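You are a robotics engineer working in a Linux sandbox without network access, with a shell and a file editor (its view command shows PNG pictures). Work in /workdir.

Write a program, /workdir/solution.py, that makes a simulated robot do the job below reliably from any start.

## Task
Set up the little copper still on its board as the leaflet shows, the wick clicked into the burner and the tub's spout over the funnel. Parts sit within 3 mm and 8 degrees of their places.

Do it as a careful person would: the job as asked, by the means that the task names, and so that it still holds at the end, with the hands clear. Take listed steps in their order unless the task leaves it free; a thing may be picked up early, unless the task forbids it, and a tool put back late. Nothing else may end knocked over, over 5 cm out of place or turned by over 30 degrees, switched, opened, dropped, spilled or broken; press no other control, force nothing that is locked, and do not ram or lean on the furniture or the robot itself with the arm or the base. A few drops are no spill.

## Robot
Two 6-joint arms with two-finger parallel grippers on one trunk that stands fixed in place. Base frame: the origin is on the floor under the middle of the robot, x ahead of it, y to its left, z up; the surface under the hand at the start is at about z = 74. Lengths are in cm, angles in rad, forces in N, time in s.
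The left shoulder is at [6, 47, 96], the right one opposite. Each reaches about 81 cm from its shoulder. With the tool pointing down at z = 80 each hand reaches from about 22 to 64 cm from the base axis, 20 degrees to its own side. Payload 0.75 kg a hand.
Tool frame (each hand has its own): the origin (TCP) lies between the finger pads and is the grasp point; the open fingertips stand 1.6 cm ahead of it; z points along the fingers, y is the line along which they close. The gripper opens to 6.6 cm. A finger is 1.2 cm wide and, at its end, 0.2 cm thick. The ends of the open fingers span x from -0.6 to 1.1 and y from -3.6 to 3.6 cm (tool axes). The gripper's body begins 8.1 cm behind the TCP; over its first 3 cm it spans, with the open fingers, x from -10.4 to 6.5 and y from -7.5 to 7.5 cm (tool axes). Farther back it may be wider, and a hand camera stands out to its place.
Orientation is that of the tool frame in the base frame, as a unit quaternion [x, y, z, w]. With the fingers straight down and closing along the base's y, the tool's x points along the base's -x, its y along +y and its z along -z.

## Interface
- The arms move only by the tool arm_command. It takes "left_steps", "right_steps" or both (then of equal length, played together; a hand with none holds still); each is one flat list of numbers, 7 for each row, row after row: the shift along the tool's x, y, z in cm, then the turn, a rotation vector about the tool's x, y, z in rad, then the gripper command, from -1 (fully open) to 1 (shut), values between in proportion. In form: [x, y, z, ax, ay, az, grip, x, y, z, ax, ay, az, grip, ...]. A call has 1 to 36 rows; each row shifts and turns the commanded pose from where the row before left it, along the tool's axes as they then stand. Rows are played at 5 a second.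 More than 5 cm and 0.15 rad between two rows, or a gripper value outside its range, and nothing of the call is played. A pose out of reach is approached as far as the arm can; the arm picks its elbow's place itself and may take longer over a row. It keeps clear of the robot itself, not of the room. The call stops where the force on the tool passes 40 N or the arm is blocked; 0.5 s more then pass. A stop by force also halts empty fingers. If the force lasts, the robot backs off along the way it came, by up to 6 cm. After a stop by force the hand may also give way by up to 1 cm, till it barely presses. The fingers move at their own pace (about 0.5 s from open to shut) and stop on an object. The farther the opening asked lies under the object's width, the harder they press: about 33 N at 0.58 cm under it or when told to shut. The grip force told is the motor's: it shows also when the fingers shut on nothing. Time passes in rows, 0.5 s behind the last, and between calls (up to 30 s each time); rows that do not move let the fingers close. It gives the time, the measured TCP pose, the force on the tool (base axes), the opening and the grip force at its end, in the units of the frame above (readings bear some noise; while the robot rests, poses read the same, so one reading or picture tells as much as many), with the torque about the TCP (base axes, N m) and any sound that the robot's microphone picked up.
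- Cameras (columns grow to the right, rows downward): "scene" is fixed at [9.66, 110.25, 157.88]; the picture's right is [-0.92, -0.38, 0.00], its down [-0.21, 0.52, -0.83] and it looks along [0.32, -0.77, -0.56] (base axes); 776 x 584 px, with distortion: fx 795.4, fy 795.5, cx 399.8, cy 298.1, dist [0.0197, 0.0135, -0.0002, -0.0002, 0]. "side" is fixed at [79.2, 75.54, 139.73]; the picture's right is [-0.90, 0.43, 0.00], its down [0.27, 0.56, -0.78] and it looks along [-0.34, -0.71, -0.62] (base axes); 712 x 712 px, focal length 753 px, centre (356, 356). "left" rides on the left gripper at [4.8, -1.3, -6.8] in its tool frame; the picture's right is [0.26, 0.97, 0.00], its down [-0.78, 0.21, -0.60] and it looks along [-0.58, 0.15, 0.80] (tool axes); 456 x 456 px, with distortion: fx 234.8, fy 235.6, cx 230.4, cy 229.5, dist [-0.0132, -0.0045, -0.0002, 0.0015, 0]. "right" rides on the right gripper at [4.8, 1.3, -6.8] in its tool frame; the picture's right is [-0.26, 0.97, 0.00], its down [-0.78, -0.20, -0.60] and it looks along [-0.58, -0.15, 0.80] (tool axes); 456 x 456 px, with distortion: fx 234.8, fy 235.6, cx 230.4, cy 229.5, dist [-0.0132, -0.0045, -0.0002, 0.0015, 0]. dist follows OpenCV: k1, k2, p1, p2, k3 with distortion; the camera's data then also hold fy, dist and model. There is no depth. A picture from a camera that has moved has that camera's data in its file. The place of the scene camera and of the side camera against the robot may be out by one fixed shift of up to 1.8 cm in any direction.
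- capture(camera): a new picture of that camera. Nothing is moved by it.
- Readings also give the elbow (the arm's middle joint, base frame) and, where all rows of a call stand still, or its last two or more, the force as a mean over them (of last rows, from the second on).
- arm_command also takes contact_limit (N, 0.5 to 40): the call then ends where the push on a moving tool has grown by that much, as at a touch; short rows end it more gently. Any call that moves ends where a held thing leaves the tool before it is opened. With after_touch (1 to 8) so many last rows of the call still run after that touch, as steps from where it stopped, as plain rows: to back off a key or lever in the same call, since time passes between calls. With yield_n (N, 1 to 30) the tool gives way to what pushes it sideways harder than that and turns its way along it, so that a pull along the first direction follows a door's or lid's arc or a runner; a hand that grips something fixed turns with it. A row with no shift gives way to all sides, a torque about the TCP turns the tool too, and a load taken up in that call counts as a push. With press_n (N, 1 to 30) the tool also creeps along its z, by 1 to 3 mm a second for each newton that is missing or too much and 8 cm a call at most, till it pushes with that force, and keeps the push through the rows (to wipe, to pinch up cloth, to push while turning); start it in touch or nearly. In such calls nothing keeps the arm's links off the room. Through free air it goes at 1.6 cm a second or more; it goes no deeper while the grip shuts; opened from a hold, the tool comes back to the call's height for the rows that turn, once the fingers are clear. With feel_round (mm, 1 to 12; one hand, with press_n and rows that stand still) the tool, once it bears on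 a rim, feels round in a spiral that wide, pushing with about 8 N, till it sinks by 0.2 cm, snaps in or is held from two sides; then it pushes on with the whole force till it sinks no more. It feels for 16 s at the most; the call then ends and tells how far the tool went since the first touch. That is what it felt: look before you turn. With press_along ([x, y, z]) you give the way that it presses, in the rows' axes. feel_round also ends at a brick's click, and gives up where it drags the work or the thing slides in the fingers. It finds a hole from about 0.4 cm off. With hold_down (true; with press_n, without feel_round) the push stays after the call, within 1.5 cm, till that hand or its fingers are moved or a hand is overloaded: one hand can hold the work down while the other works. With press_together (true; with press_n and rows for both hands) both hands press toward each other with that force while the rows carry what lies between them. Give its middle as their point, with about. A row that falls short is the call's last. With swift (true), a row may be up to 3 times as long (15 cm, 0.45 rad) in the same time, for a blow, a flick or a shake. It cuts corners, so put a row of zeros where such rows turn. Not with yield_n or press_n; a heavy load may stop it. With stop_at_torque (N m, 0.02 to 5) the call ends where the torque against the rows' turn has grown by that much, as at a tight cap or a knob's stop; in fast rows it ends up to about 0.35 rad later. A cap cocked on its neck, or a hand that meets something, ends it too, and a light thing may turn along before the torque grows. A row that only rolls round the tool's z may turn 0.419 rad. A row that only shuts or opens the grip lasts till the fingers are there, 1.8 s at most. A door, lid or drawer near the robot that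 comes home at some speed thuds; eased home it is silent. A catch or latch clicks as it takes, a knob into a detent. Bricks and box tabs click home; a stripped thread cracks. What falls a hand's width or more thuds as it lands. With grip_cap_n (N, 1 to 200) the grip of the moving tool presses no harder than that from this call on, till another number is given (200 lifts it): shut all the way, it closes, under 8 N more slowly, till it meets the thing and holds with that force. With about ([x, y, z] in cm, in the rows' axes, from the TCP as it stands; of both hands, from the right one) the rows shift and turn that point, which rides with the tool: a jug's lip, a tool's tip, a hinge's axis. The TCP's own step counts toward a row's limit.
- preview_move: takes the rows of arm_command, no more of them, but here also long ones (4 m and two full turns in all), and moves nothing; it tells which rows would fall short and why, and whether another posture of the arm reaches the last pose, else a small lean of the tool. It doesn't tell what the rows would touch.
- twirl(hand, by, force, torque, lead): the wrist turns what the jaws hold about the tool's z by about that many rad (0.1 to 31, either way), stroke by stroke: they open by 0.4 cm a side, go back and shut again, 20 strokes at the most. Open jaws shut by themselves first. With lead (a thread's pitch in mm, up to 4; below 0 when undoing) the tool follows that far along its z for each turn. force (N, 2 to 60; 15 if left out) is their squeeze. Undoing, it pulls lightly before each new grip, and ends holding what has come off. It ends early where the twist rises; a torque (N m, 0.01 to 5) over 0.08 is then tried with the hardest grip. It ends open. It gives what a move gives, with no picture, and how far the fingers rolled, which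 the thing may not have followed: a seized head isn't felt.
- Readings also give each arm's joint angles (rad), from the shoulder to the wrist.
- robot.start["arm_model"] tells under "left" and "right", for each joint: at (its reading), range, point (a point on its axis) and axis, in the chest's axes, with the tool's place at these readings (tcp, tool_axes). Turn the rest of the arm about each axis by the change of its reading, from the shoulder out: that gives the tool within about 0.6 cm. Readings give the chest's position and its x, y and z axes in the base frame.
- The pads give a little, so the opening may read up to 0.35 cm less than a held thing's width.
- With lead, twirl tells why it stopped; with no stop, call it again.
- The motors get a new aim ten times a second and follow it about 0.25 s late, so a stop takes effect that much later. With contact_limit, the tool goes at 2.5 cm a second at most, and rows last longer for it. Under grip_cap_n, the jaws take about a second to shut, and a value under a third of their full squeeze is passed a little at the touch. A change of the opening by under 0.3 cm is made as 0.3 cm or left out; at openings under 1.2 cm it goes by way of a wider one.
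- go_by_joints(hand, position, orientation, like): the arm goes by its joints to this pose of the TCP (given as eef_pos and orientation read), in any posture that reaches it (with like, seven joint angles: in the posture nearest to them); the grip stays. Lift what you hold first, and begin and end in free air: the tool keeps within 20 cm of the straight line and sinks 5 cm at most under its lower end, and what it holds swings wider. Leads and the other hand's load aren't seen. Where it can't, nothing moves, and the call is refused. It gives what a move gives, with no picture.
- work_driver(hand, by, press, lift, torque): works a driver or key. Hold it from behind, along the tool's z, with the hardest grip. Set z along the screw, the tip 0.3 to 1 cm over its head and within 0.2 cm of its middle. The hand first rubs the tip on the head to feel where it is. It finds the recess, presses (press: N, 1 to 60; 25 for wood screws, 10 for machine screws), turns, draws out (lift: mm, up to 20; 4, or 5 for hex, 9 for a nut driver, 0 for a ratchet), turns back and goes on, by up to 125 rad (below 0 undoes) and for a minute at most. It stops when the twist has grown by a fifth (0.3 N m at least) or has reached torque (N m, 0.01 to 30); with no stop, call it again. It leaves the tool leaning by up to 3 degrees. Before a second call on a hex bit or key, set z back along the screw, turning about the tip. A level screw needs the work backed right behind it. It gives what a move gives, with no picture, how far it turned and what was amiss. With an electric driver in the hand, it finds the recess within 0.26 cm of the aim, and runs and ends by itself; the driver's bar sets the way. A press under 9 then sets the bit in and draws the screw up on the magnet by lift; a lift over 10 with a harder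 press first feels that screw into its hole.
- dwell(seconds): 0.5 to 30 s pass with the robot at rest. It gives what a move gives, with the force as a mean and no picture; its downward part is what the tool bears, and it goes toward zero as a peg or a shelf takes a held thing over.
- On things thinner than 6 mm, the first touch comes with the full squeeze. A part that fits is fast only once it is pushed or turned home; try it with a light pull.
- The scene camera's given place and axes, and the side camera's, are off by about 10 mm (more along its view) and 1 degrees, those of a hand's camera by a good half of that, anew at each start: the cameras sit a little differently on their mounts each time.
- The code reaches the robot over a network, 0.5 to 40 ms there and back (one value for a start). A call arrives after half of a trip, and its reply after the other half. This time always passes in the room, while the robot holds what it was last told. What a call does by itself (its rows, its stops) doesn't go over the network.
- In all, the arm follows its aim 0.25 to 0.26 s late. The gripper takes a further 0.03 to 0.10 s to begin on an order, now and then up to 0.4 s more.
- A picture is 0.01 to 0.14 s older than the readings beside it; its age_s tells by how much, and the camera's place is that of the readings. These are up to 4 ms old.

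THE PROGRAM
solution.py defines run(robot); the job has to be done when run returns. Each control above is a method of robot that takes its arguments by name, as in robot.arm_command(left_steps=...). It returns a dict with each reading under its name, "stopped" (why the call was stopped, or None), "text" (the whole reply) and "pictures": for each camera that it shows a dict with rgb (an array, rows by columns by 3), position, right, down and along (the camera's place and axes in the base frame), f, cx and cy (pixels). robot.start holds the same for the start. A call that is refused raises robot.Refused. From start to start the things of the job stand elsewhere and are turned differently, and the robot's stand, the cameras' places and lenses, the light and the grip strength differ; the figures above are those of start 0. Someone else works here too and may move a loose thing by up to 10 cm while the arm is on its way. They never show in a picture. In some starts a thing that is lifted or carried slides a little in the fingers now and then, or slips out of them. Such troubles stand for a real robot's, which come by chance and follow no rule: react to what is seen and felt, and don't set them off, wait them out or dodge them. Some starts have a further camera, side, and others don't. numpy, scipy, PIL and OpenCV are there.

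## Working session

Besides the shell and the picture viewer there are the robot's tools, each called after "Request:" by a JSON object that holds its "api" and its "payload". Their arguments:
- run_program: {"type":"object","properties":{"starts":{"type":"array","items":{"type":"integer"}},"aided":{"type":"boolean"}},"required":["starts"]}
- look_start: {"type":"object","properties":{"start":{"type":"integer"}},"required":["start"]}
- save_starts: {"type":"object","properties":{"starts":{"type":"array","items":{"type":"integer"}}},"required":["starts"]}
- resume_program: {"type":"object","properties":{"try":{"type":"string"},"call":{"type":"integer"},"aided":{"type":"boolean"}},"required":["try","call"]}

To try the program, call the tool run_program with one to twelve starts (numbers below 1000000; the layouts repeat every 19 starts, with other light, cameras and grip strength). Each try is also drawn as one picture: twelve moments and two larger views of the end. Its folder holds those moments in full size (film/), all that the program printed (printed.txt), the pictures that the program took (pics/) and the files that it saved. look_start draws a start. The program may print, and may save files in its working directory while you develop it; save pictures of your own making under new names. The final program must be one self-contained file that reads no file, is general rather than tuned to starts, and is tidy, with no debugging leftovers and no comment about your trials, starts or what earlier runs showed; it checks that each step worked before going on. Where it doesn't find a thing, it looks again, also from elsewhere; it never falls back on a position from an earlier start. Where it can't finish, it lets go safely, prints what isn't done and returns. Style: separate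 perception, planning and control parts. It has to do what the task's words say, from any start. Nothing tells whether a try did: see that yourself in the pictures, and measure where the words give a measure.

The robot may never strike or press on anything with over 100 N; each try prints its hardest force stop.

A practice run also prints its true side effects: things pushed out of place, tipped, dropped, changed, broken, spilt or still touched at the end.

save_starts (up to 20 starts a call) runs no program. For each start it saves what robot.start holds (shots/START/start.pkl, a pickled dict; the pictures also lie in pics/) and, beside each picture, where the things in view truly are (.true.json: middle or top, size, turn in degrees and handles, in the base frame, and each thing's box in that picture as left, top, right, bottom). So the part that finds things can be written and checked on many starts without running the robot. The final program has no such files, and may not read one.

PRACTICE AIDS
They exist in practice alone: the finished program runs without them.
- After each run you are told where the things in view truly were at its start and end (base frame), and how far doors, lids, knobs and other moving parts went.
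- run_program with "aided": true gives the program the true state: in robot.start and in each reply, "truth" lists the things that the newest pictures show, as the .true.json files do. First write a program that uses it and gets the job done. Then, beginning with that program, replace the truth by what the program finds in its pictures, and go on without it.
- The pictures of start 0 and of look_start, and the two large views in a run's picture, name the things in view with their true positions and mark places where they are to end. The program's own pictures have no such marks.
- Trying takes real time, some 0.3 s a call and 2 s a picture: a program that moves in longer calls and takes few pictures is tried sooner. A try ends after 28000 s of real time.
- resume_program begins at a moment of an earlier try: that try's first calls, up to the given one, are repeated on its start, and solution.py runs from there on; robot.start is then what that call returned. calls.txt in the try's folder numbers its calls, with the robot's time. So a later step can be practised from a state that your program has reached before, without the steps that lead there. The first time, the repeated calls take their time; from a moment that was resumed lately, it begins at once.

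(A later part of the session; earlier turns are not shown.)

View /workdir/v/m0.png

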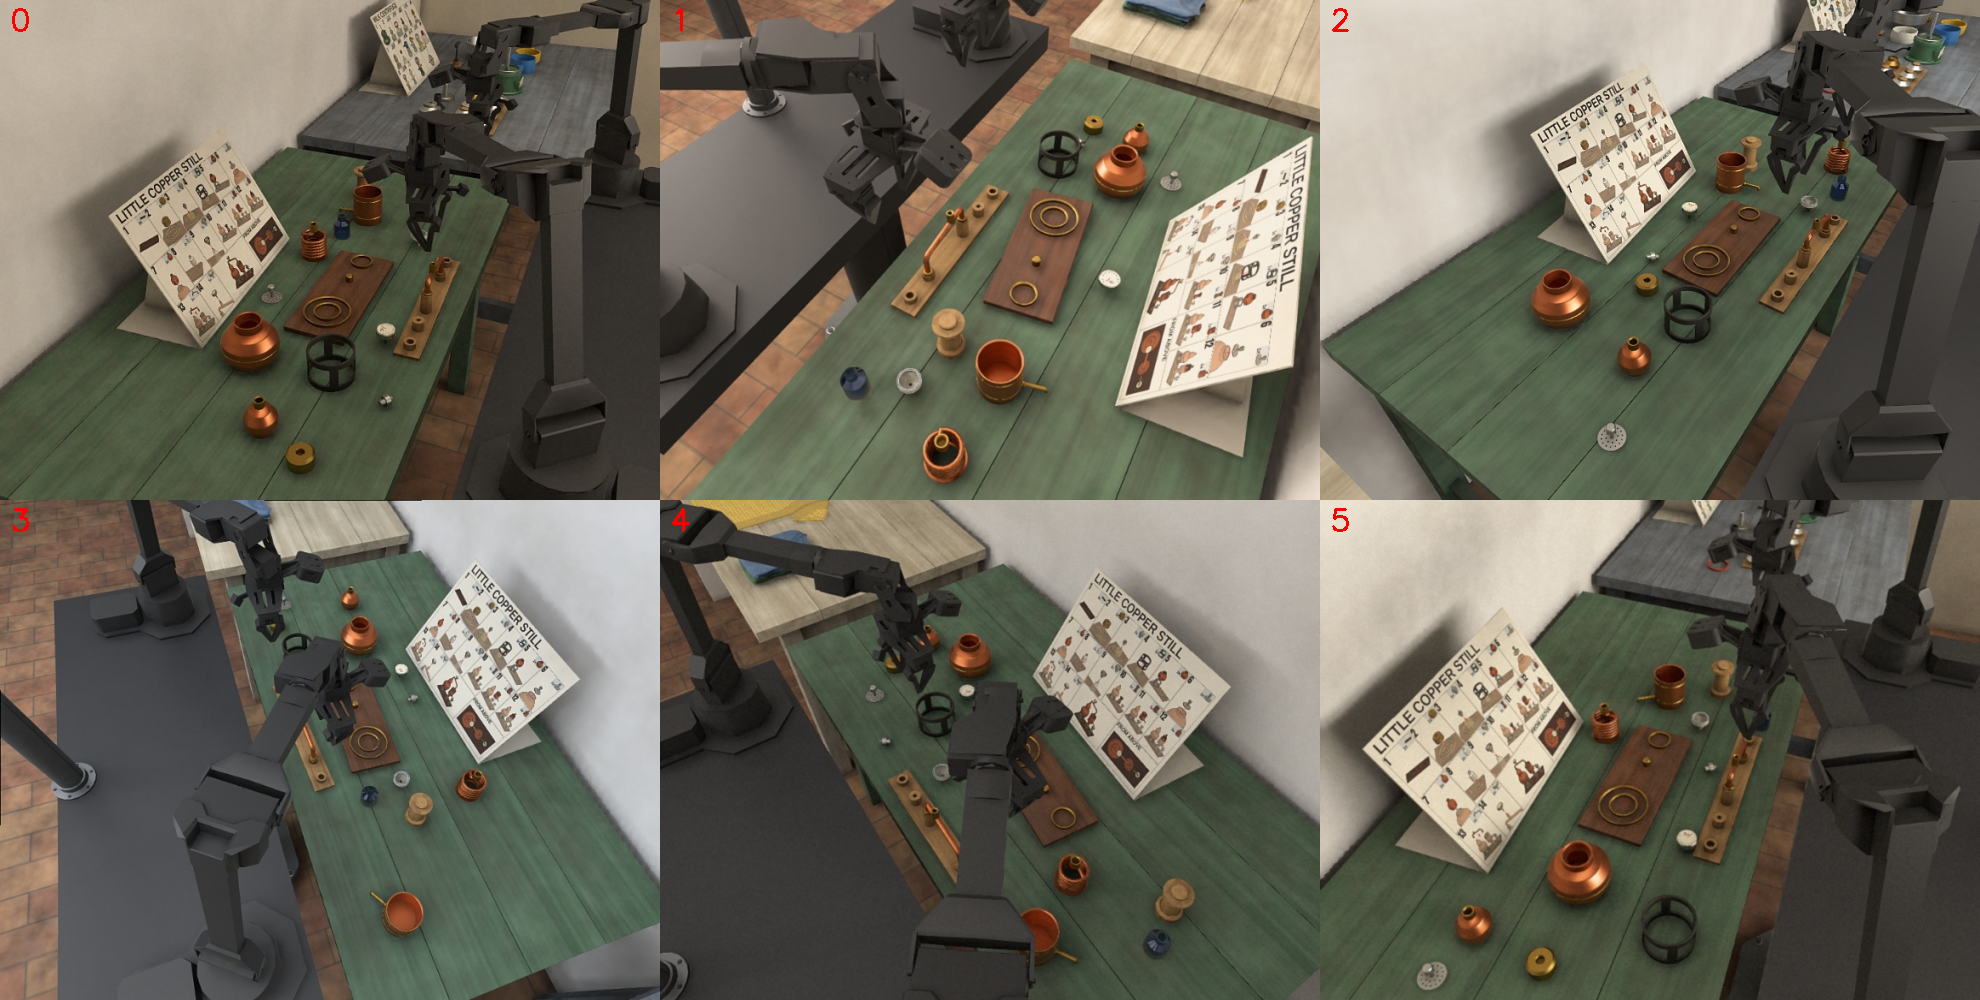

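View /workdir/v/m1.png

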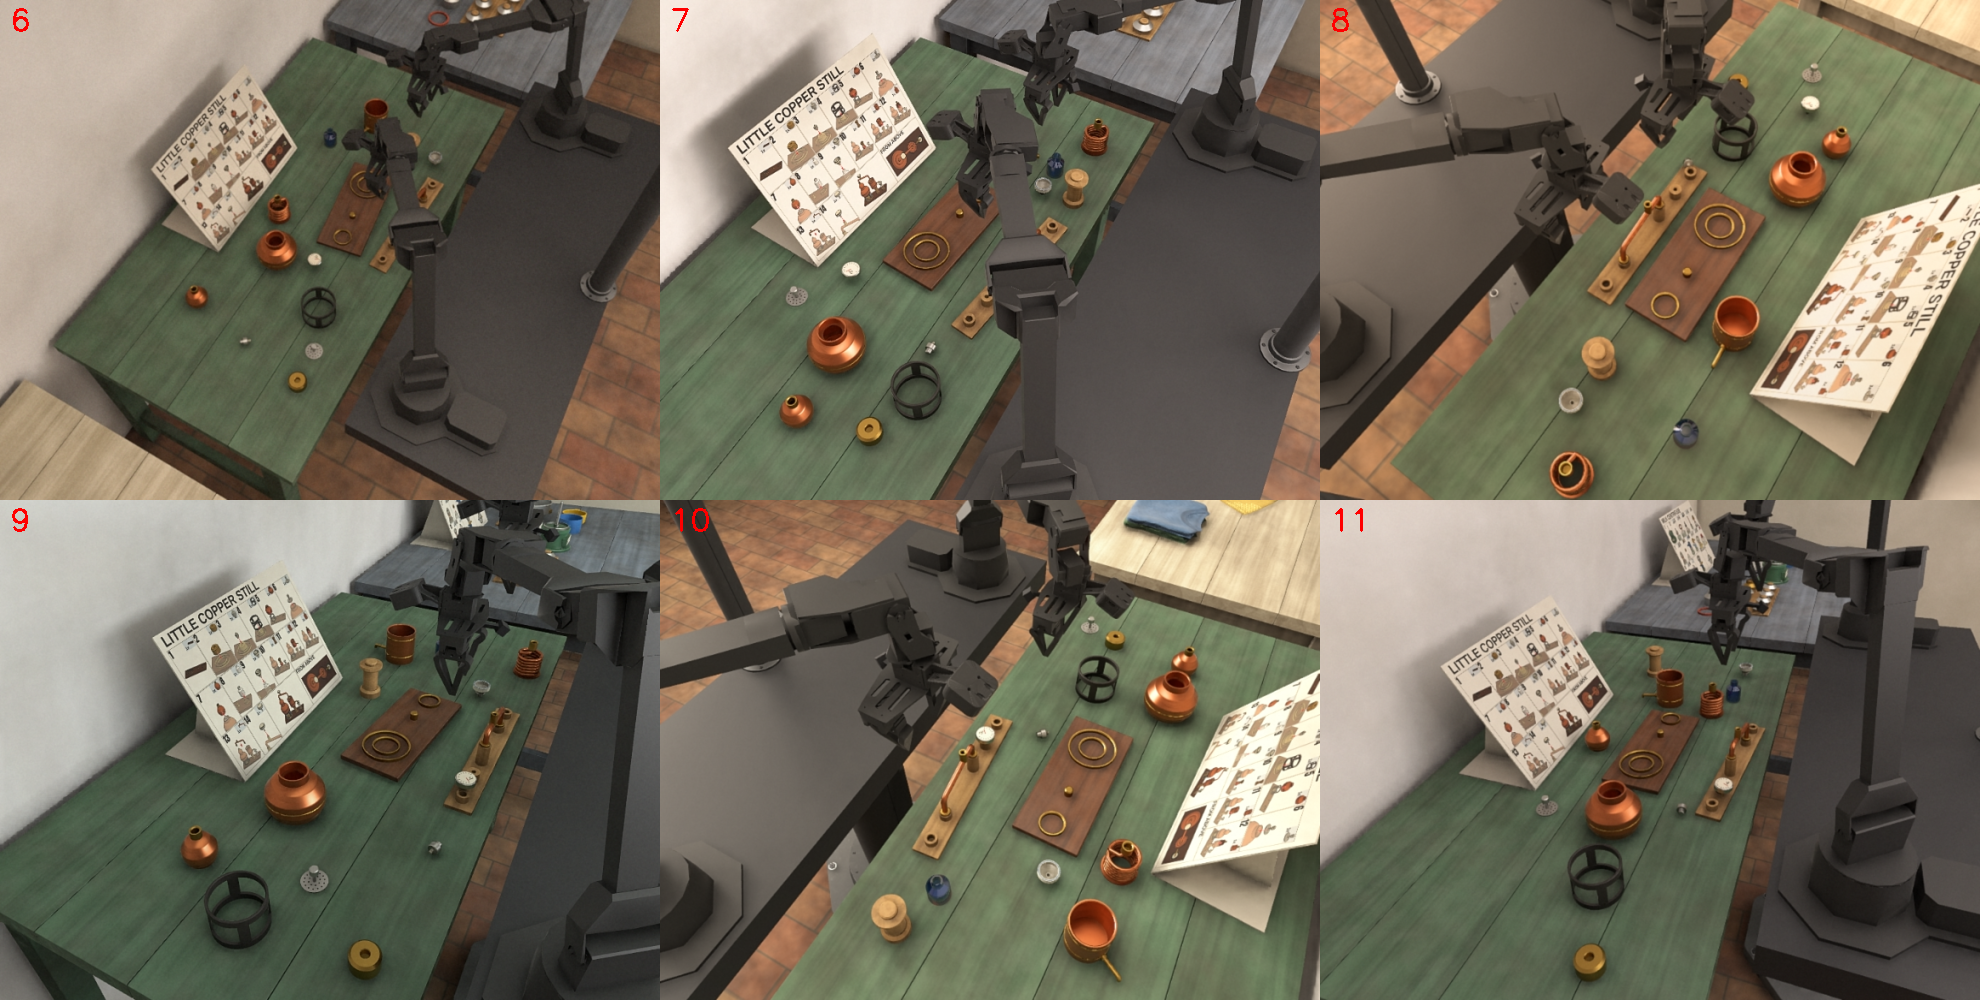

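View /workdir/v/m2.png

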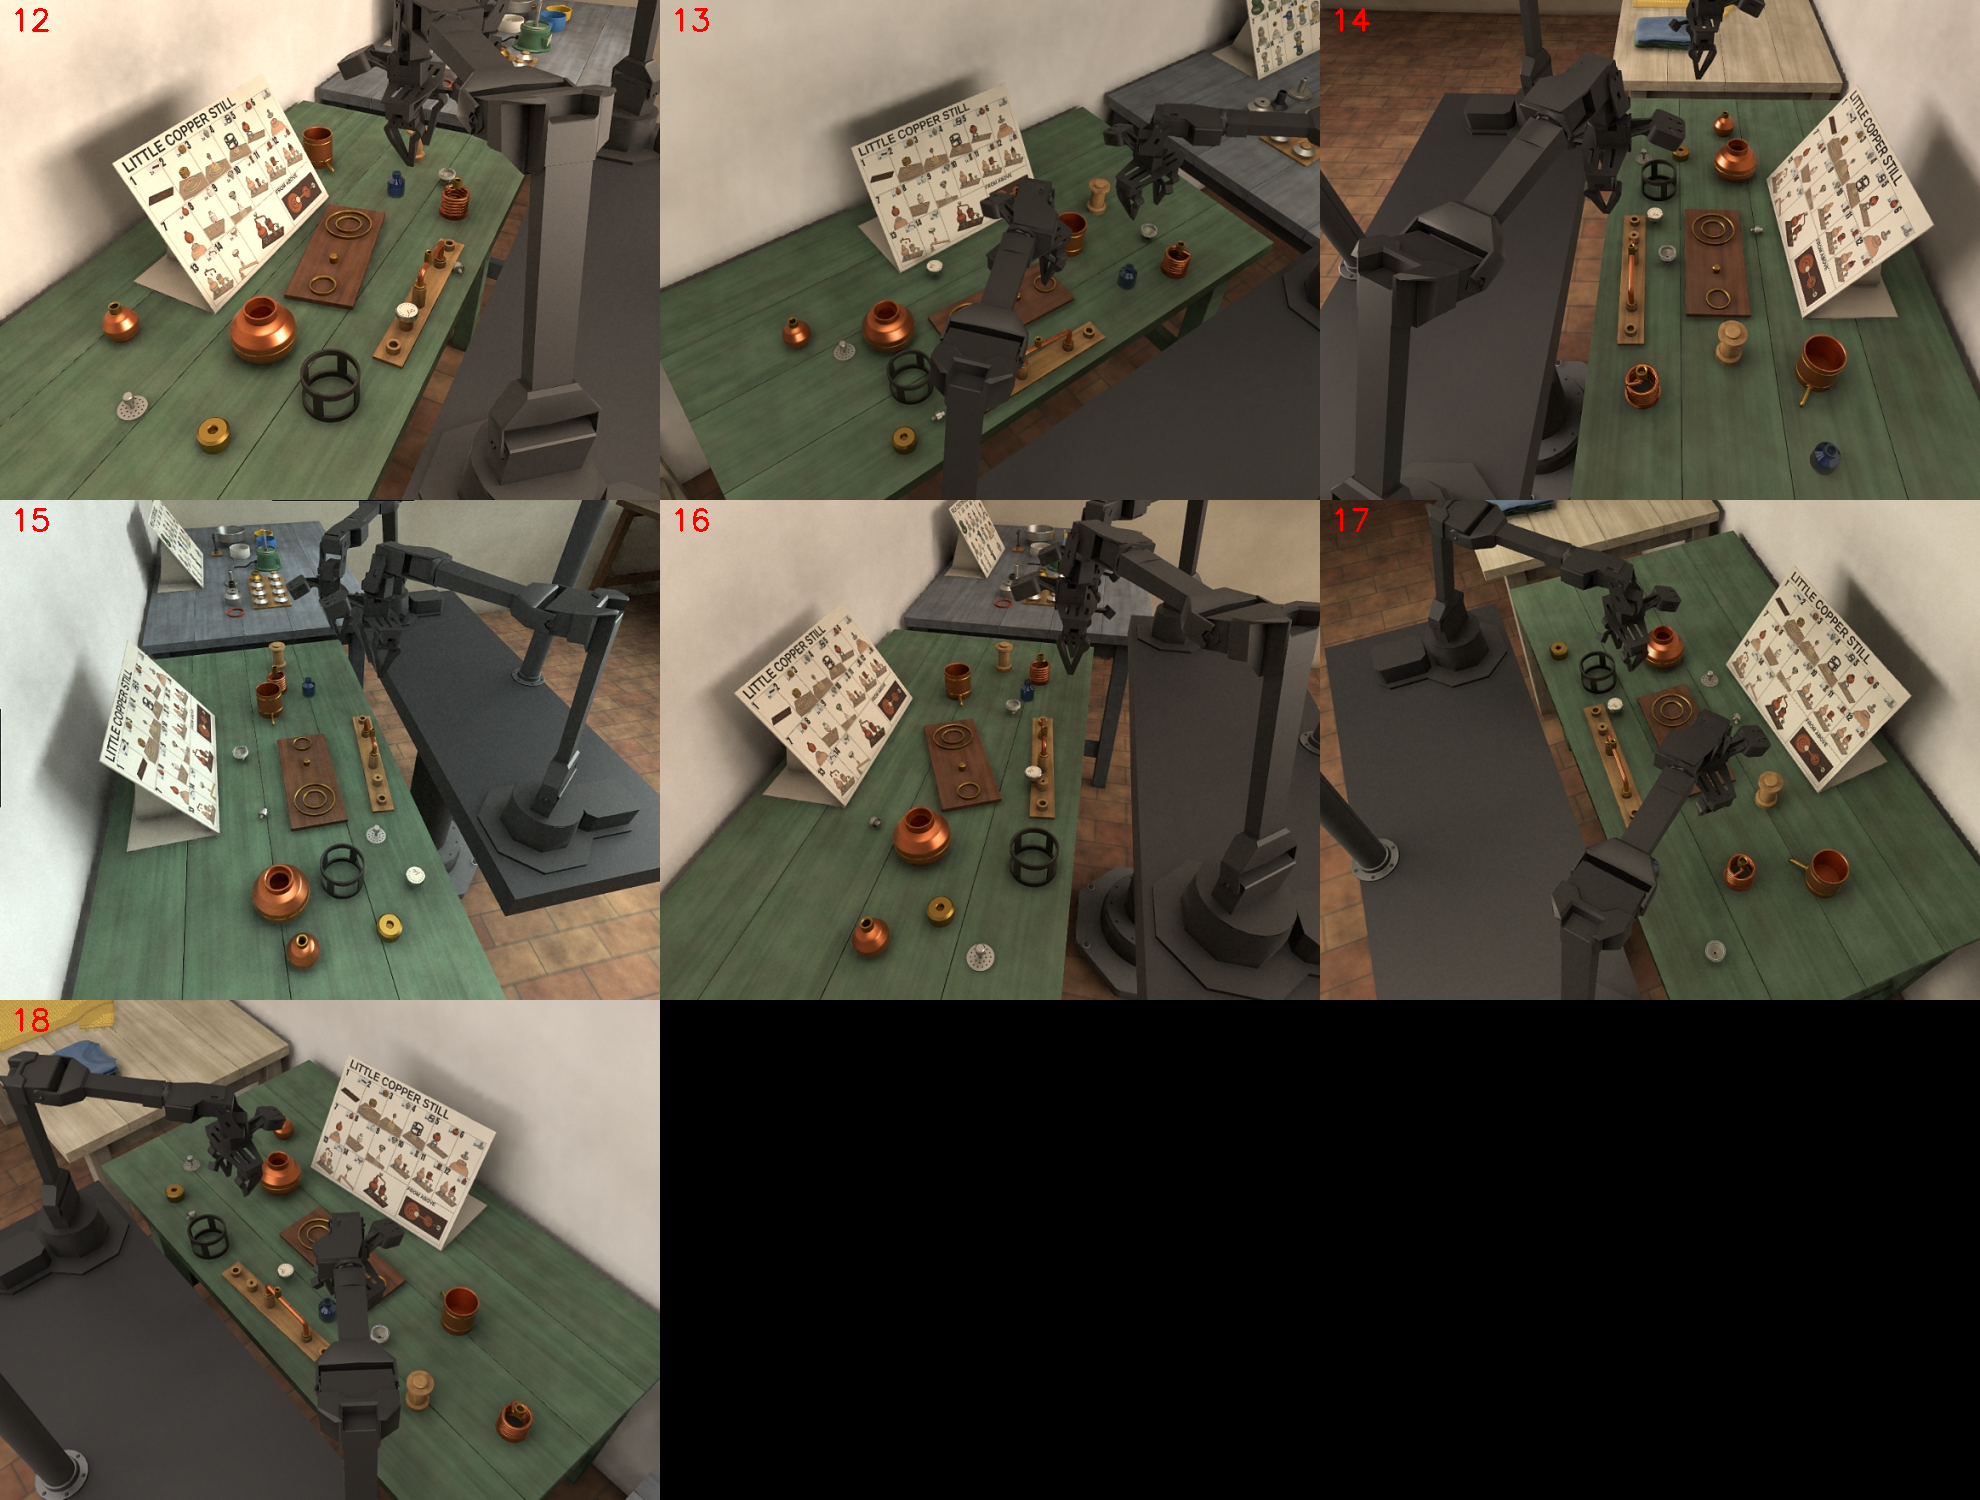

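```bash
cd /workdir; cat > dev/base0.py <<'E'
import numpy as np, cv2, pickle, os, time
from scipy.spatial.transform import Rotation as Rot

def pose(r,h):
    return np.array(r[h+'_eef_pos'],float), Rot.from_quat(r[h+'_orientation']).as_matrix()
def rows_to(p0,R0,p1,R1,grip,step=3.0,astep=0.12):
    rv=Rot.from_matrix(R0.T@R1).as_rotvec()
    n=max(1,int(np.ceil(max(np.linalg.norm(p1-p0)/step,np.linalg.norm(rv)/astep))))
    rows=[];R=R0
    for i in range(n):
        rows.append(list(R.T@(p1-p0)/n)+list(rv/n)+[grip])
        R=R@Rot.from_rotvec(rv/n).as_matrix()
    return rows
def down(yaw=0,pitch=0):
    R=np.diag([-1.,1,-1])
    return Rot.from_euler('z',yaw,degrees=True).as_matrix()@Rot.from_euler('y',-pitch,degrees=True).as_matrix()@R
def flat(rows): return [float(x) for r in rows for x in r]
E
cat dev/base0.py > solution.py; cat >> solution.py <<'E'

def run(robot):
    print(os.getcwd(), os.listdir('.'), os.path.exists('/workdir/dev'))
    print([m for m in dir(robot) if not m.startswith('_')])
    r=robot.start
    print(r.get('truth'))
    h='left'
    cp,cR=pose(r,h)
    log=[]
    def go(p,R):
        nonlocal r,cp,cR
        p=np.array(p,float)
        rows=rows_to(cp,cR,p,R,-1)
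        t=time.time()
        r=robot.arm_command(**{h+'_steps':flat(rows)})
        cp,cR=p,R
        mp,mR=pose(r,h)
        print('cmd',p,'err',(mp-p).round(2),np.degrees(Rot.from_matrix(mR@R.T).as_rotvec()).round(2),r['stopped'],list(r['pictures']),time.time()-t)
        return r
    go([45,12,104],down(0,0))
    print(r['text']); print(r.keys()); print(r.get('truth'))
    go([52,12,100],down(0,25))
    for y in (20,10,0):
        for x,z in ((62,98),(58,91)):
            go([x,y,z],down(-8,25))
            t=time.time()
            c=robot.capture(camera=h)
            print(time.time()-t,c['time_s'],c.keys())
            log.append(c)
    pickle.dump(log,open('log.pkl','wb'))
E
```

```text
(no output)
```

Request:
{"api": "run_program", "payload": {"starts": [0], "aided": true}}

```text
start 0: the program crashed; ended at 5 s after 4 calls; force stops 0; side effects: none; picture: runs/002_start0/film.png
truly, at the start (base frame, cm): still board middle [53.0, 5.0, 75.5], turned -90.0 degrees; spirit burner middle [42.5, 47.9, 75.3], turned 29.0 degrees; iron trivet middle [45.8, 27.8, 77.1], turned -105.0 degrees; copper boiler middle [61.6, 29.0, 78.4], turned -88.0 degrees; mash sieve middle [66.6, 11.0, 75.6], turned -98.0 degrees; copper helmet middle [51.6, 43.9, 77.3], turned -105.0 degrees; oak pillar middle [64.6, -38.1, 78.3], turned 83.0 degrees; cooling tub middle [61.6, -27.6, 77.9], turned -1.0 degrees; copper coil middle [65.1, -7.6, 78.2], turned 12.0 degrees; swan neck pipe middle [35.2, -1.8, 79.5], turned -88.0 degrees; dial thermometer middle [39.6, 15.7, 75.7], turned 118.0 degrees; blue flask middle [62.5, -17.8, 76.8], turned 169.0 degrees; small funnel middle [44.1, -20.7, 75.5], turned 142.0 degrees; wick plug middle [34.2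, 31.1, 75.0], turned 54.0 degrees; pipe holder middle [35.1, 1.2, 76.5], turned -88.0 degrees
truly, at the end (base frame, cm): still board middle [53.0, 5.0, 75.5], turned -90.0 degrees; spirit burner middle [42.5, 47.9, 75.3], turned 29.0 degrees; iron trivet middle [45.8, 27.8, 77.1], turned -105.0 degrees; copper boiler middle [61.6, 29.0, 78.4], turned -88.0 degrees; mash sieve middle [66.6, 11.0, 75.6], turned -98.0 degrees; copper helmet middle [51.6, 43.9, 77.3], turned -105.0 degrees; oak pillar middle [64.6, -38.1, 78.3], turned 83.0 degrees; cooling tub middle [61.6, -27.6, 77.9], turned -1.0 degrees; copper coil middle [65.1, -7.6, 78.2], turned 12.0 degrees; swan neck pipe middle [35.2, -1.8, 79.5], turned -88.0 degrees; dial thermometer middle [39.6, 15.7, 75.7], turned 118.0 degrees; blue flask middle [62.5, -17.8, 76.8], turned 169.0 degrees; small funnel middle [44.1, -20.7, 75.5], turned 142.0 degrees; wick plug middle [34.2, 31.1, 75.0], turned 54.0 degrees; leaflet middle [81.9, 10.2, 87.3], turned -87.0 degrees; pipe holder middle [35.1, 1.2, 76.5], turned -88.0 degrees
 'yaw': 29.0, 'tilt': 0, 'foot_top_z': [74.0, 76.6]}, {'name': 'iron trivet', 'centre': [45.8, 27.8, 77.1], 'size': [8.8, 8.8, 6.2], 'yaw': -105.0, 'tilt': 0, 'foot_top_z': [74.0, 80.2]}, {'name': 'copper boiler', 'centre': [61.6, 29.0, 78.4], 'size': [10.8, 10.8, 8.8], 'yaw': -88.0, 'tilt': 0, 'foot_top_z': [74.0, 82.8]}, {'name': 'mash sieve', 'centre': [66.6, 11.0, 75.6], 'size': [4.4, 4.4, 3.2], 'yaw': -98.0, 'tilt': 0, 'foot_top_z': [74.0, 77.2]}, {'name': 'copper helmet', 'centre': [51.6, 43.9, 77.3], 'size': [5.8, 5.8, 6.6], 'yaw': -105.0, 'tilt': 0, 'foot_top_z': [74.0, 80.6]}, {'name': 'oak pillar', 'centre': [64.6, -38.1, 78.3], 'size': [5.2, 5.2, 8.5], 'yaw': 83.0, 'tilt':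 0, 'foot_top_z': [74.0, 82.5]}, {'name': 'cooling tub', 'centre': [61.6, -27.6, 77.9], 'size': [11.4, 7.2, 7.8], 'yaw': -1.0, 'tilt': 0, 'foot_top_z': [74.0, 81.8]}, {'name': 'copper coil', 'centre': [65.1, -7.6, 78.2], 'size': [6.4, 6.4, 8.4], 'yaw': 12.0, 'tilt': 0, 'foot_top_z': [74.0, 82.4]}, {'name': 'swan neck pipe', 'centre': [35.2, -1.8, 79.5], 'size': [13.9, 1.9, 9.1], 'yaw': -88.0, 'tilt': 0, 'foot_top_z': [75.0, 84.1]}, {'name': 'dial thermometer', 'centre': [39.6, 15.7, 75.7], 'size': [3.8, 3.8, 3.4], 'yaw': 118.0, 'tilt': 0, 'foot_top_z': [74.0, 77.4]}, {'name': 'blue flask', 'centre': [62.5, -17.8, 76.8], 'size': [4.0, 4.0, 5.6], 'yaw': 169.0, 'tilt': 0, 'foot_top_z': [74.0, 79.6]}, {'name': 'small funnel', 'centre': [44.1, -20.7, 75.5], 'size': [3.8, 3.8, 3.1], 'yaw': 142.0, 'tilt': 0, 'foot_top_z': [74.0, 77.1]}, {'name': 'wick plug', 'centre': [34.2, 31.1, 75.0], 'size': [2.0, 2.0, 2.6], 'yaw': 54.0, 'tilt': 90, 'foot_top_z': [74.0, 76.0]}, {'name': 'pipe holder', 'centre': [35.1, 1.2, 76.5], 'size': [34.7, 5.2, 5.1], 'yaw': -88.0, 'tilt': 0, 'foot_top_z': [74.0, 79.1]}, {'name': 'leaflet', 'centre': [81.9, 10.2, 87.3], 'size': [42.0, 19.3, 26.5], 'yaw': -87.0, 'tilt': 0, 'foot_top_z': [74.0, 100.5]}]
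cmd [ 52.  12. 100.] err [ 0.1   0.09 -1.81] [0.96 2.16 0.45] None [] 0.8048672676086426
cmd [62. 20. 98.] err [-0.32  0.09  0.29] [-0.29  0.37  0.41] None [] 0.8363683223724365
Traceback (most recent call last):
  File "solution.py", line 45, in run
    print(time.time()-t,c['time_s'],c.keys())
                        ~^^^^^^^^^^
KeyError: 'time_s'
```

```bash
cd /workdir; ls -R runs/002_start0; cut -c1-600 runs/002_start0/printed.txt; cat runs/002_start0/calls.txt | cut -c1-300
```

```text
runs/002_start0:
calls.txt
film
film.png
pics
printed.txt
solution.py

runs/002_start0/film:
00_0s.png
01_0s.png
02_0s.png
03_0s.png
04_0s.png
05_0s.png
06_5s.png
07_5s.png
08_5s.png
09_5s.png
10_5s.png
11_5s.png

runs/002_start0/pics:
000_left.json
000_left.png
000_right.json
000_right.png
000_scene.json
000_scene.png
000_side.json
000_side.png
004_left.json
004_left.png
/workdir/runs/002_start0 ['.link', 'solution.py', 'printed.txt', 'pics'] True
['Refused', 'start']
[{'name': 'still board', 'centre': [53.0, 5.0, 75.5], 'size': [30.0, 13.0, 3.0], 'yaw': -90.0, 'tilt': 0, 'foot_top_z': [74.0, 77.0]}, {'name': 'spirit burner', 'centre': [42.5, 47.9, 75.3], 'size': [4.6, 4.6, 2.6], 'yaw': 29.0, 'tilt': 0, 'foot_top_z': [74.0, 76.6]}, {'name': 'iron trivet', 'centre': [45.8, 27.8, 77.1], 'size': [8.8, 8.8, 6.2], 'yaw': -105.0, 'tilt': 0, 'foot_top_z': [74.0, 80.2]}, {'name': 'copper boiler', 'centre': [61.6, 29.0, 78.4], 'size': [10.8, 10.8, 8.8], 'yaw': -88.0, 'tilt': 0, 'foot_top_z': [74.0, 82.8]}, {'name': 'mash sieve', 'centre': [66.6, 11.0, 75.6], 'size':
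cmd [ 45.  12. 104.] err [-0.31  0.08  0.2 ] [-0.34 -0.23  0.23] None [] 0.9647111892700195
time_s: 1.7
left_eef_pos: [44.69, 12.08, 104.2]
left_orientation: [-0.002, 1.0, -0.003, 0.002]
left_contact_force: [-14.8, 11.6, -8.1]
left_ft_torque: [-0.1, -0.15, 0.0]
left_gripper_width: 6.59
left_finger_force: 0.1
left_joint angles: [0.733, 0.663, 0.0, 0.63, 0.002, 1.843, 0.737]
left_elbow: [23.21, 31.52, 116.01]
right_eef_pos: [31.67, -15.9, 104.81]
right_orientation: [-0.001, 1.0, -0.005, -0.004]
right_contact_force: [0.2, 1.1, 1.0]
right_ft_torque: [-0.04, 0.02, -0.03]
right_gripper_width: 6.59
right_finger_force: 0.1
right_joint angles: [0.881, 0.159, 0.0, 1.41, 0.0, 1.588, 0.88]
right_elbow: [12.7, -38.8, 124.7]
left joints allow a turn about the tool's z of: [3.665, -2.269]
chest position: [-0.01, 0.0, 96.0]
chest axes: [[1.0, 0.0, 0.0], [0.0, 1.0, 0.0], [0.0, 0.0, 1.0]]
dict_keys(['stopped', 'text', 'time_s', 'left_eef_pos', 'left_orientation', 'left_contact_force', 'left_ft_torque', 'left_gripper_width', 'left_finger_force', 'left_joint angles', 'left_elbow', 'right_eef_pos', 'right_orientation', 'right_contact_force', 'right_ft_torque', 'right_gripper_width', 'right_finger_force', 'right_joint angles', 'right_elbow', "left joints allow a turn about the tool's z of", 'chest position', 'chest axes', 'truth', 'pictures'])
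[{'name': 'still board', 'centre': [53.0, 5.0, 75.5], 'size': [30.0, 13.0, 3.0], 'yaw': -90.0, 'tilt': 0, 'foot_top_z': [74.0, 77.0]}, {'name': 'spirit burner', 'centre': [42.5, 47.9, 75.3], 'size': [4.6, 4.6, 2.6], 'yaw': 29.0, 'tilt': 0, 'foot_top_z': [74.0, 76.6]}, {'name': 'iron trivet', 'centre': [45.8, 27.8, 77.1], 'size': [8.8, 8.8, 6.2], 'yaw': -105.0, 'tilt': 0, 'foot_top_z': [74.0, 80.2]}, {'name': 'copper boiler', 'centre': [61.6, 29.0, 78.4], 'size': [10.8, 10.8, 8.8], 'yaw': -88.0, 'tilt': 0, 'foot_top_z': [74.0, 82.8]}, {'name': 'mash sieve', 'centre': [66.6, 11.0, 75.6], 'size':
cmd [ 52.  12. 100.] err [ 0.1   0.09 -1.81] [0.96 2.16 0.45] None [] 0.8048672676086426
cmd [62. 20. 98.] err [-0.32  0.09  0.29] [-0.29  0.37  0.41] None [] 0.8363683223724365
Traceback (most recent call last):
  File "solution.py", line 45, in run
    print(time.time()-t,c['time_s'],c.keys())
                        ~^^^^^^^^^^
KeyError: 'time_s'
1 1.7 s arm_command
2 3.0 s arm_command
3 4.5 s arm_command
4 4.5 s capture
```

```bash
cd /workdir; sed -i "s/print(time.time()-t,c\['time_s'\],c.keys())/print(time.time()-t,c.keys(),c['text'])/; /print(r.get('truth'))$/d; s/print(r\['text'\]); print(r.keys()); print(r.get('truth'))//" solution.py; sed -i "s/^    print(r\['text'\]).*//" solution.py; tail -32 solution.py
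```

```text
def down(yaw=0,pitch=0):
    R=np.diag([-1.,1,-1])
    return Rot.from_euler('z',yaw,degrees=True).as_matrix()@Rot.from_euler('y',-pitch,degrees=True).as_matrix()@R
def flat(rows): return [float(x) for r in rows for x in r]

def run(robot):
    print(os.getcwd(), os.listdir('.'), os.path.exists('/workdir/dev'))
    print([m for m in dir(robot) if not m.startswith('_')])
    r=robot.start
    h='left'
    cp,cR=pose(r,h)
    log=[]
    def go(p,R):
        nonlocal r,cp,cR
        p=np.array(p,float)
        rows=rows_to(cp,cR,p,R,-1)
        t=time.time()
        r=robot.arm_command(**{h+'_steps':flat(rows)})
        cp,cR=p,R
        mp,mR=pose(r,h)
        print('cmd',p,'err',(mp-p).round(2),np.degrees(Rot.from_matrix(mR@R.T).as_rotvec()).round(2),r['stopped'],list(r['pictures']),time.time()-t)
        return r
    go([45,12,104],down(0,0))
    go([52,12,100],down(0,25))
    for y in (20,10,0):
        for x,z in ((62,98),(58,91)):
            go([x,y,z],down(-8,25))
            t=time.time()
            c=robot.capture(camera=h)
            print(time.time()-t,c.keys(),c['text'])
            log.append(c)
    pickle.dump(log,open('log.pkl','wb'))
```

Request:
{"api": "run_program", "payload": {"starts": [0], "aided": true}}

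```text
start 0: the program ran to its end; ended at 11 s after 14 calls; force stops 0; side effects: none; picture: runs/003_start0/film.png
truly, at the start (base frame, cm): still board middle [53.0, 5.0, 75.5], turned -90.0 degrees; spirit burner middle [42.5, 47.9, 75.3], turned 29.0 degrees; iron trivet middle [45.8, 27.8, 77.1], turned -105.0 degrees; copper boiler middle [61.6, 29.0, 78.4], turned -88.0 degrees; mash sieve middle [66.6, 11.0, 75.6], turned -98.0 degrees; copper helmet middle [51.6, 43.9, 77.3], turned -105.0 degrees; oak pillar middle [64.6, -38.1, 78.3], turned 83.0 degrees; cooling tub middle [61.6, -27.6, 77.9], turned -1.0 degrees; copper coil middle [65.1, -7.6, 78.2], turned 12.0 degrees; swan neck pipe middle [35.2, -1.8, 79.5], turned -88.0 degrees; dial thermometer middle [39.6, 15.7, 75.7], turned 118.0 degrees; blue flask middle [62.5, -17.8, 76.8], turned 169.0 degrees; small funnel middle [44.1, -20.7, 75.5], turned 142.0 degrees; wick plug middle [34.2, 31.1, 75.0], turned 54.0 degrees; pipe holder middle [35.1, 1.2, 76.5], turned -88.0 degrees
truly, at the end (base frame, cm): still board middle [53.0, 5.0, 75.5], turned -90.0 degrees; spirit burner middle [42.5, 47.9, 75.3], turned 29.0 degrees; iron trivet middle [45.8, 27.8, 77.1], turned -105.0 degrees; copper boiler middle [61.6, 29.0, 78.4], turned -88.0 degrees; mash sieve middle [66.6, 11.0, 75.6], turned -98.0 degrees; copper helmet middle [51.6, 43.9, 77.3], turned -105.0 degrees; oak pillar middle [64.6, -38.1, 78.3], turned 83.0 degrees; cooling tub middle [61.6, -27.6, 77.9], turned -1.0 degrees; copper coil middle [65.1, -7.6, 78.2], turned 12.0 degrees; swan neck pipe middle [35.2, -1.8, 79.5], turned -88.0 degrees; dial thermometer middle [39.6, 15.7, 75.7],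 turned 118.0 degrees; blue flask middle [62.5, -17.8, 76.8], turned 169.0 degrees; small funnel middle [44.1, -20.7, 75.5], turned 142.0 degrees; wick plug middle [34.2, 31.1, 75.0], turned 54.0 degrees; pipe holder middle [35.1, 1.2, 76.5], turned -88.0 degrees; leaflet middle [81.9, 10.2, 87.3], turned -87.0 degrees
/workdir/runs/003_start0 ['.link', 'solution.py', 'printed.txt', 'pics'] True
['Refused', 'start']
cmd [ 45.  12. 104.] err [-0.31  0.08  0.2 ] [-0.34 -0.23  0.23] None [] 0.9391646385192871
cmd [ 52.  12. 100.] err [ 0.1   0.09 -1.81] [0.96 2.16 0.45] None [] 0.7554030418395996
cmd [62. 20. 98.] err [-0.32  0.09  0.29] [-0.29  0.37  0.41] None [] 0.8294210433959961
0.48476243019104004 dict_keys(['stopped', 'text', 'taken', 'truth', 'pictures']) taken
cmd [58. 20. 91.] err [ 0.16  0.19 -1.64] [0.56 2.18 0.34] None [] 0.6617779731750488
0.6363852024078369 dict_keys(['stopped', 'text', 'taken', 'truth', 'pictures']) taken
cmd [62. 10. 98.] err [-0.97  2.3  -1.13] [-0.4   0.38  0.39] None [] 0.8994030952453613
0.3959228992462158 dict_keys(['stopped', 'text', 'taken', 'truth', 'pictures']) taken
cmd [58. 10. 91.] err [-0.97  2.17 -3.37] [0.91 2.05 0.3 ] None [] 0.7103321552276611
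0.5037009716033936 dict_keys(['stopped', 'text', 'taken', 'truth', 'pictures']) taken
cmd [62.  0. 98.] err [-3.08  7.78 -4.96] [-0.38  0.27  0.28] None [] 0.6956276893615723
0.42830681800842285 dict_keys(['stopped', 'text', 'taken', 'truth', 'pictures']) taken
cmd [58.  0. 91.] err [-3.24  8.15 -7.3 ] [1.26 1.91 0.26] None [] 0.7440359592437744
0.6311242580413818 dict_keys(['stopped', 'text', 'taken', 'truth', 'pictures']) taken
```

```bash
cd /workdir; ls runs/003_start0/pics; python3 - <<'E'
import cv2,numpy as np
ims=[cv2.imread(f'/workdir/runs/003_start0/pics/{i:03d}_left.png')[::-1,::-1] for i in (4,8,12,6,10,14)]
cv2.imwrite('/workdir/v/a.png',np.vstack([np.hstack(ims[:3]),np.hstack(ims[3:])]))
E
```

```text
000_left.json
000_left.png
000_right.json
000_right.png
000_scene.json
000_scene.png
000_side.json
000_side.png
004_left.json
004_left.png
007_left.json
007_left.png
009_left.json
009_left.png
011_left.json
011_left.png
013_left.json
013_left.png
016_left.json
016_left.png[ WARN:0@0.016] global loadsave.cpp:275 findDecoder imread_('/workdir/runs/003_start0/pics/008_left.png'): can't open/read file: check file path/integrity
Traceback (most recent call last):
  File "<stdin>", line 2, in <module>
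TypeError: 'NoneType' object is not subscriptable
```

View /workdir/v/a.png

```text
The path /workdir/v/a.png does not exist. Please provide a valid path.
```

```bash
cd /workdir; python3 - <<'E'
import cv2,numpy as np,glob
fs=sorted(glob.glob('/workdir/runs/003_start0/pics/*_left.png'))[1:]
ims=[cv2.imread(f)[::-1,::-1] for f in fs]
cv2.imwrite('/workdir/v/a.png',np.vstack([np.hstack(ims[0::2]),np.hstack(ims[1::2])]))
E
```

```text
(no output)
```

View /workdir/v/a.png

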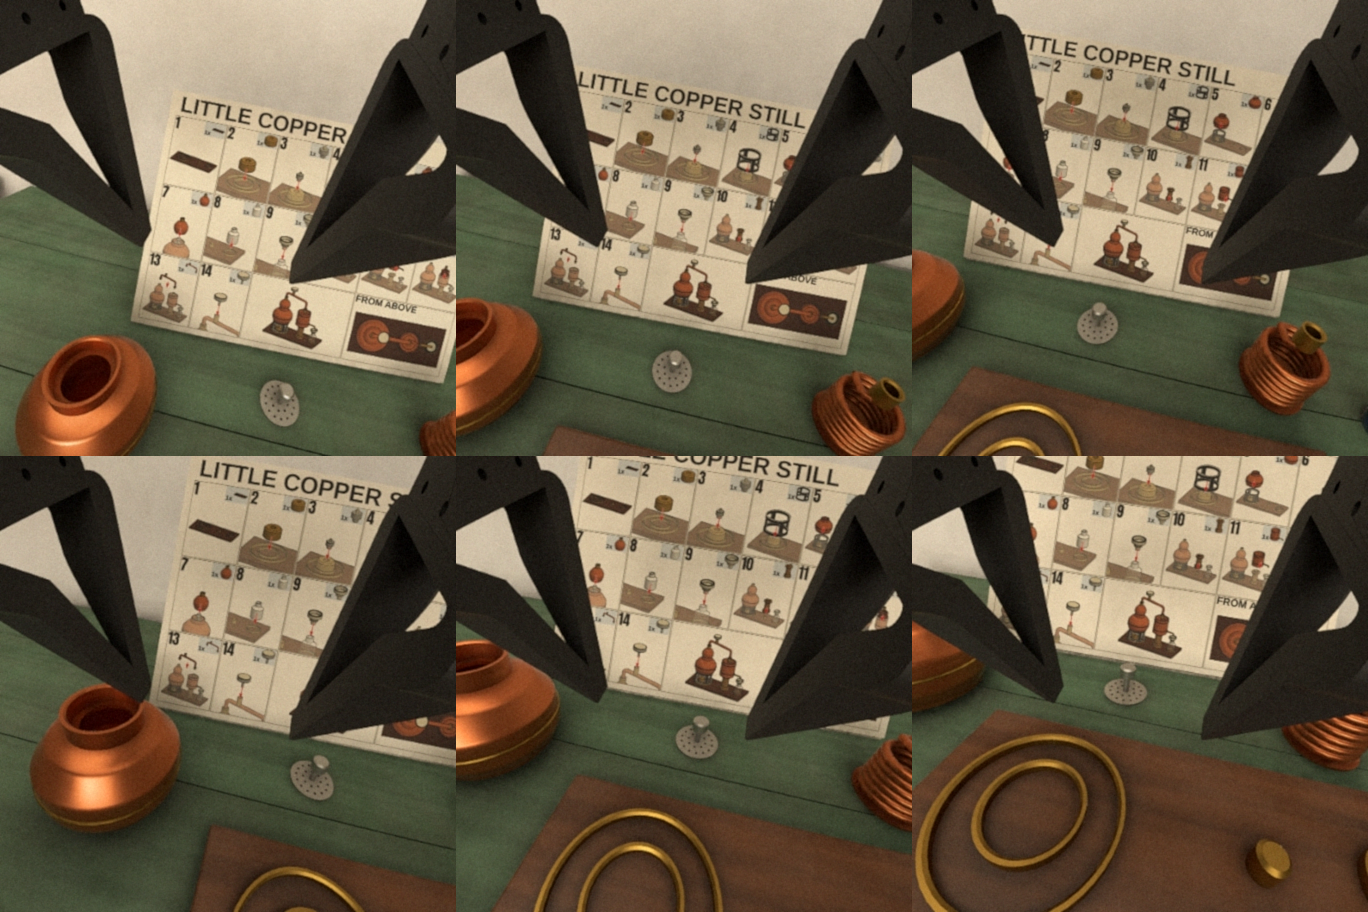

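```bash
cd /workdir; cat > dev/kin.py <<'E'
import numpy as np, cv2, pickle, os, time
from scipy.spatial.transform import Rotation as Rot
L1=np.hypot(30,5.955); A1=np.arctan2(5.955,30); L2=30.; L3=19.98
LO=np.array([-3.054,-1.815,0.035,-3.054,-1.832,-3.054]); HI=np.array([3.054,1.221,3.106,3.054,2.199,3.054])
SG={'left':-1,'right':1}
def Rz(a): c,s=np.cos(a),np.sin(a); return np.array([[c,-s,0],[s,c,0],[0,0,1.]])
def Ry(a): c,s=np.cos(a),np.sin(a); return np.array([[c,0,s],[0,1.,0],[-s,0,c]])
def Rx(a): c,s=np.cos(a),np.sin(a); return np.array([[1.,0,0],[0,c,-s],[0,s,c]])
def sh(h): return np.array([6.,-47.*SG[h],96.])
def fk(h,q):
    s=SG[h]; B=Rz(s*q[0])
    e=sh(h)+B@Ry(q[1]+A1)[:,2]*L1
    F=B@Ry(q[1]+q[2]); w=e+F[:,2]*L2
    R=F@Rz(s*q[3])@Ry(q[4])@Rz(s*q[5])
    return w+L3*R[:,2],R
def ik(h,p,R,like=None,flip=False):
    s=SG[h]; w=p-L3*R[:,2]-sh(h)
    psi=np.arctan2(w[1],w[0]); r=np.hypot(w[0],w[1]); d=np.hypot(r,w[2])
    c=(d*d-L1*L1-L2*L2)/(2*L1*L2)
    if abs(c)>1: return None
    b=np.arccos(c)
    a=np.arctan2(r,w[2])-np.arctan2(L2*np.sin(b),L1+L2*np.cos(b))
    q1=a-A1; q2=b+A1
    M=(Rz(psi)@Ry(q1+q2)).T@R
    q4=np.arccos(np.clip(M[2,2],-1,1)); q3=np.arctan2(M[1,2],M[0,2]); q5=np.arctan2(M[2,1],-M[2,0])
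    wrap=lambda x:(x+np.pi)%(2*np.pi)-np.pi
    A=np.array([s*psi,q1,q2,s*q3,q4,s*q5]); Bq=np.array([s*psi,q1,q2,wrap(s*q3+np.pi),-q4,wrap(s*q5+np.pi)])
    if like is not None: return A if np.abs(A-like).sum()<np.abs(Bq-like).sum() else Bq
    return Bq if flip else A
def ok(q,m=0.03): return q is not None and (q>LO+m).all() and (q<HI-m).all() and q[2]>A1+0.25
def pose(r,h): return np.array(r[h+'_eef_pos'],float), Rot.from_quat(r[h+'_orientation']).as_matrix()
def joints(r,h): return np.array(r[h+'_joint angles'])[[0,1,3,4,5,6]]
def tool(yaw,pitch,roll=0):
    return Rz(np.radians(yaw))@Ry(np.pi-np.radians(pitch))@Rz(np.radians(roll))
def flat(rows): return [float(x) for r in rows for x in r]
class Arm:
    def __init__(s,robot,h):
        s.robot=robot;s.h=h;s.r=robot.start;s.p,s.R=pose(s.r,h);s.q=ik(h,s.p,s.R,joints(s.r,h));s.g=-1.;s.log=[]
    def play(s,poses,grips=None,**kw):
        for i in range(0,len(poses),36):
            rows=[]
            for k,(p,R) in enumerate(poses[i:i+36]):
                if grips is not None: s.g=grips[i+k]
                rows.append(list(s.R.T@(p-s.p))+list(Rot.from_matrix(s.R.T@R).as_rotvec())+[s.g]); s.p,s.R=p,R
                s.q=ik(s.h,p,R,s.q) if ik(s.h,p,R,s.q) is not None else s.q
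            s.r=s.robot.arm_command(**{s.h+'_steps':flat(rows)},**kw)
            s.log.append(dict(q=s.q.copy(),p=s.p,R=s.R,r={k:v for k,v in s.r.items() if k not in('pictures',)}))
            if s.r['stopped']: print('STOP',s.r['stopped'])
        return s.r
    def goq(s,q,step=4.,astep=.13,**kw):
        n=1
        while True:
            P=[fk(s.h,s.q+(q-s.q)*t) for t in np.linspace(0,1,n+1)]
            if all(np.linalg.norm(a[0]-b[0])<step and Rot.from_matrix(a[1].T@b[1]).magnitude()<astep for a,b in zip(P,P[1:])): break
            n+=1
        return s.play(P[1:],**kw)
    def go(s,p,R,step=4.,astep=.13,**kw):
        p=np.array(p,float)
        rv=Rot.from_matrix(s.R.T@R).as_rotvec()
        n=max(1,int(np.ceil(max(np.linalg.norm(p-s.p)/step,np.linalg.norm(rv)/astep))))
        return s.play([(s.p+(p-s.p)*t,s.R@Rot.from_rotvec(rv*t).as_matrix()) for t in np.arange(1,n+1)/n],**kw)
    def grip(s,g,n=2,**kw):
        s.g=g; return s.play([(s.p,s.R)]*n,**kw)
    def shot(s,cam=None,tag=None):
        c=s.robot.capture(camera=cam or s.h); pic=c['pictures'][cam or s.h]
        return dict(pic=pic,cam=cam or s.h,truth=c.get('truth'),r={k:v for k,v in s.r.items() if k not in('pictures',)},qc=s.q.copy(),tag=tag)
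def cam_mount(start,h):
    p,R=pose(start,h); c=start['pictures'][h]
    return R.T@(c['position']-p), R.T@np.c_[c['right'],c['down'],c['along']]
E
python3 - <<'E'
import sys; sys.path.insert(0,'/workdir/dev')
from kin import *
for i in (0,1,5,14):
    s=pickle.load(open(f'/workdir/shots/{i}/start.pkl','rb'))
    for h in ('left','right'):
        m=s['arm_model'][h]; q=np.array(m['at'])[[0,1,3,4,5,6]]
        p,R=fk(h,q); print(h,(p-[0,0,96]-m['tcp']).round(3),np.abs(R-np.array(m['tool_axes']).T).max().round(4),(ik(h,*pose(s,h))-q).round(4), cam_mount(s,h)[0].round(2),cam_mount(s,h)[1][:,2].round(3))
E
cat > solution.py <<'E'
import sys; sys.path.insert(0,'/workdir/dev')
from kin import *
def run(robot):
    a=Arm(robot,'left'); shots=[]
    t,C=cam_mount(robot.start,'left')
    a.goq(ik('left',np.array([40,25,108.]),tool(-30,40)))
    for z,pitch in ((95,62),(87,50),(79.5,30)):
        for y in (26,18,10,2,-5):
            x=60.85+(z-74)*0.506
            for d in (12,13,14,15,16,18,20,24):
                for yaw in (-15,-25,-35):
                    R=tool(yaw,pitch); p=np.array([x,y,z])-d*(R@C[:,2])-R@t
                    q=ik('left',p,R)
                    if ok(q) and p[0]+5<60.85+(p[2]-74)*.506+1: break
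                else: continue
                break
            print(z,y,d,yaw,p.round(1),ok(q))
            if not ok(q): continue
            a.go(p,R); shots.append(a.shot())
        a.go(a.p+[-5,15,0],a.R)
    pickle.dump(shots,open('shots.pkl','wb'))
E
```

```text
left [-0.003  0.004  0.003] 0.0009 [ 0.      0.0002 -0.0005  0.0002 -0.0006 -0.0003] [ 4.7  -1.27 -6.66] [-0.577  0.154  0.802]
right [-0.006  0.005  0.001] 0.0009 [ 0.     -0.0009  0.0006 -0.     -0.0006  0.0019] [ 4.75  1.18 -6.72] [-0.577 -0.153  0.802]
left [-0.015  0.001 -0.011] 0.0009 [-0.0003  0.     -0.0004  0.     -0.0001  0.0008] [ 4.81 -1.25 -6.71] [-0.576  0.153  0.803]
right [-0.009 -0.    -0.01 ] 0.0009 [-0.0006 -0.0004  0.0004  0.0001 -0.0004  0.0007] [ 4.72  1.31 -6.77] [-0.577 -0.153  0.803]
left [-0.012 -0.003 -0.008] 0.0009 [ 0.     -0.0001 -0.0005 -0.0014  0.0003 -0.0007] [ 4.75 -1.22 -6.7 ] [-0.577  0.154  0.802]
right [-0.007  0.001 -0.01 ] 0.0008 [-0.001  -0.0013  0.0017  0.0011 -0.0016  0.0005] [ 4.72  1.24 -6.76] [-0.578 -0.153  0.801]
left [-0.005  0.002 -0.009] 0.0009 [ 0.0009 -0.0009  0.0005 -0.0012 -0.0009  0.0006] [ 4.76 -1.29 -6.72] [-0.576  0.153  0.803]
right [-0.009  0.001 -0.004] 0.0008 [-0.0004 -0.0001  0.0001  0.0006 -0.0003  0.0003] [ 4.78  1.32 -6.75] [-0.578 -0.153  0.801]
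```

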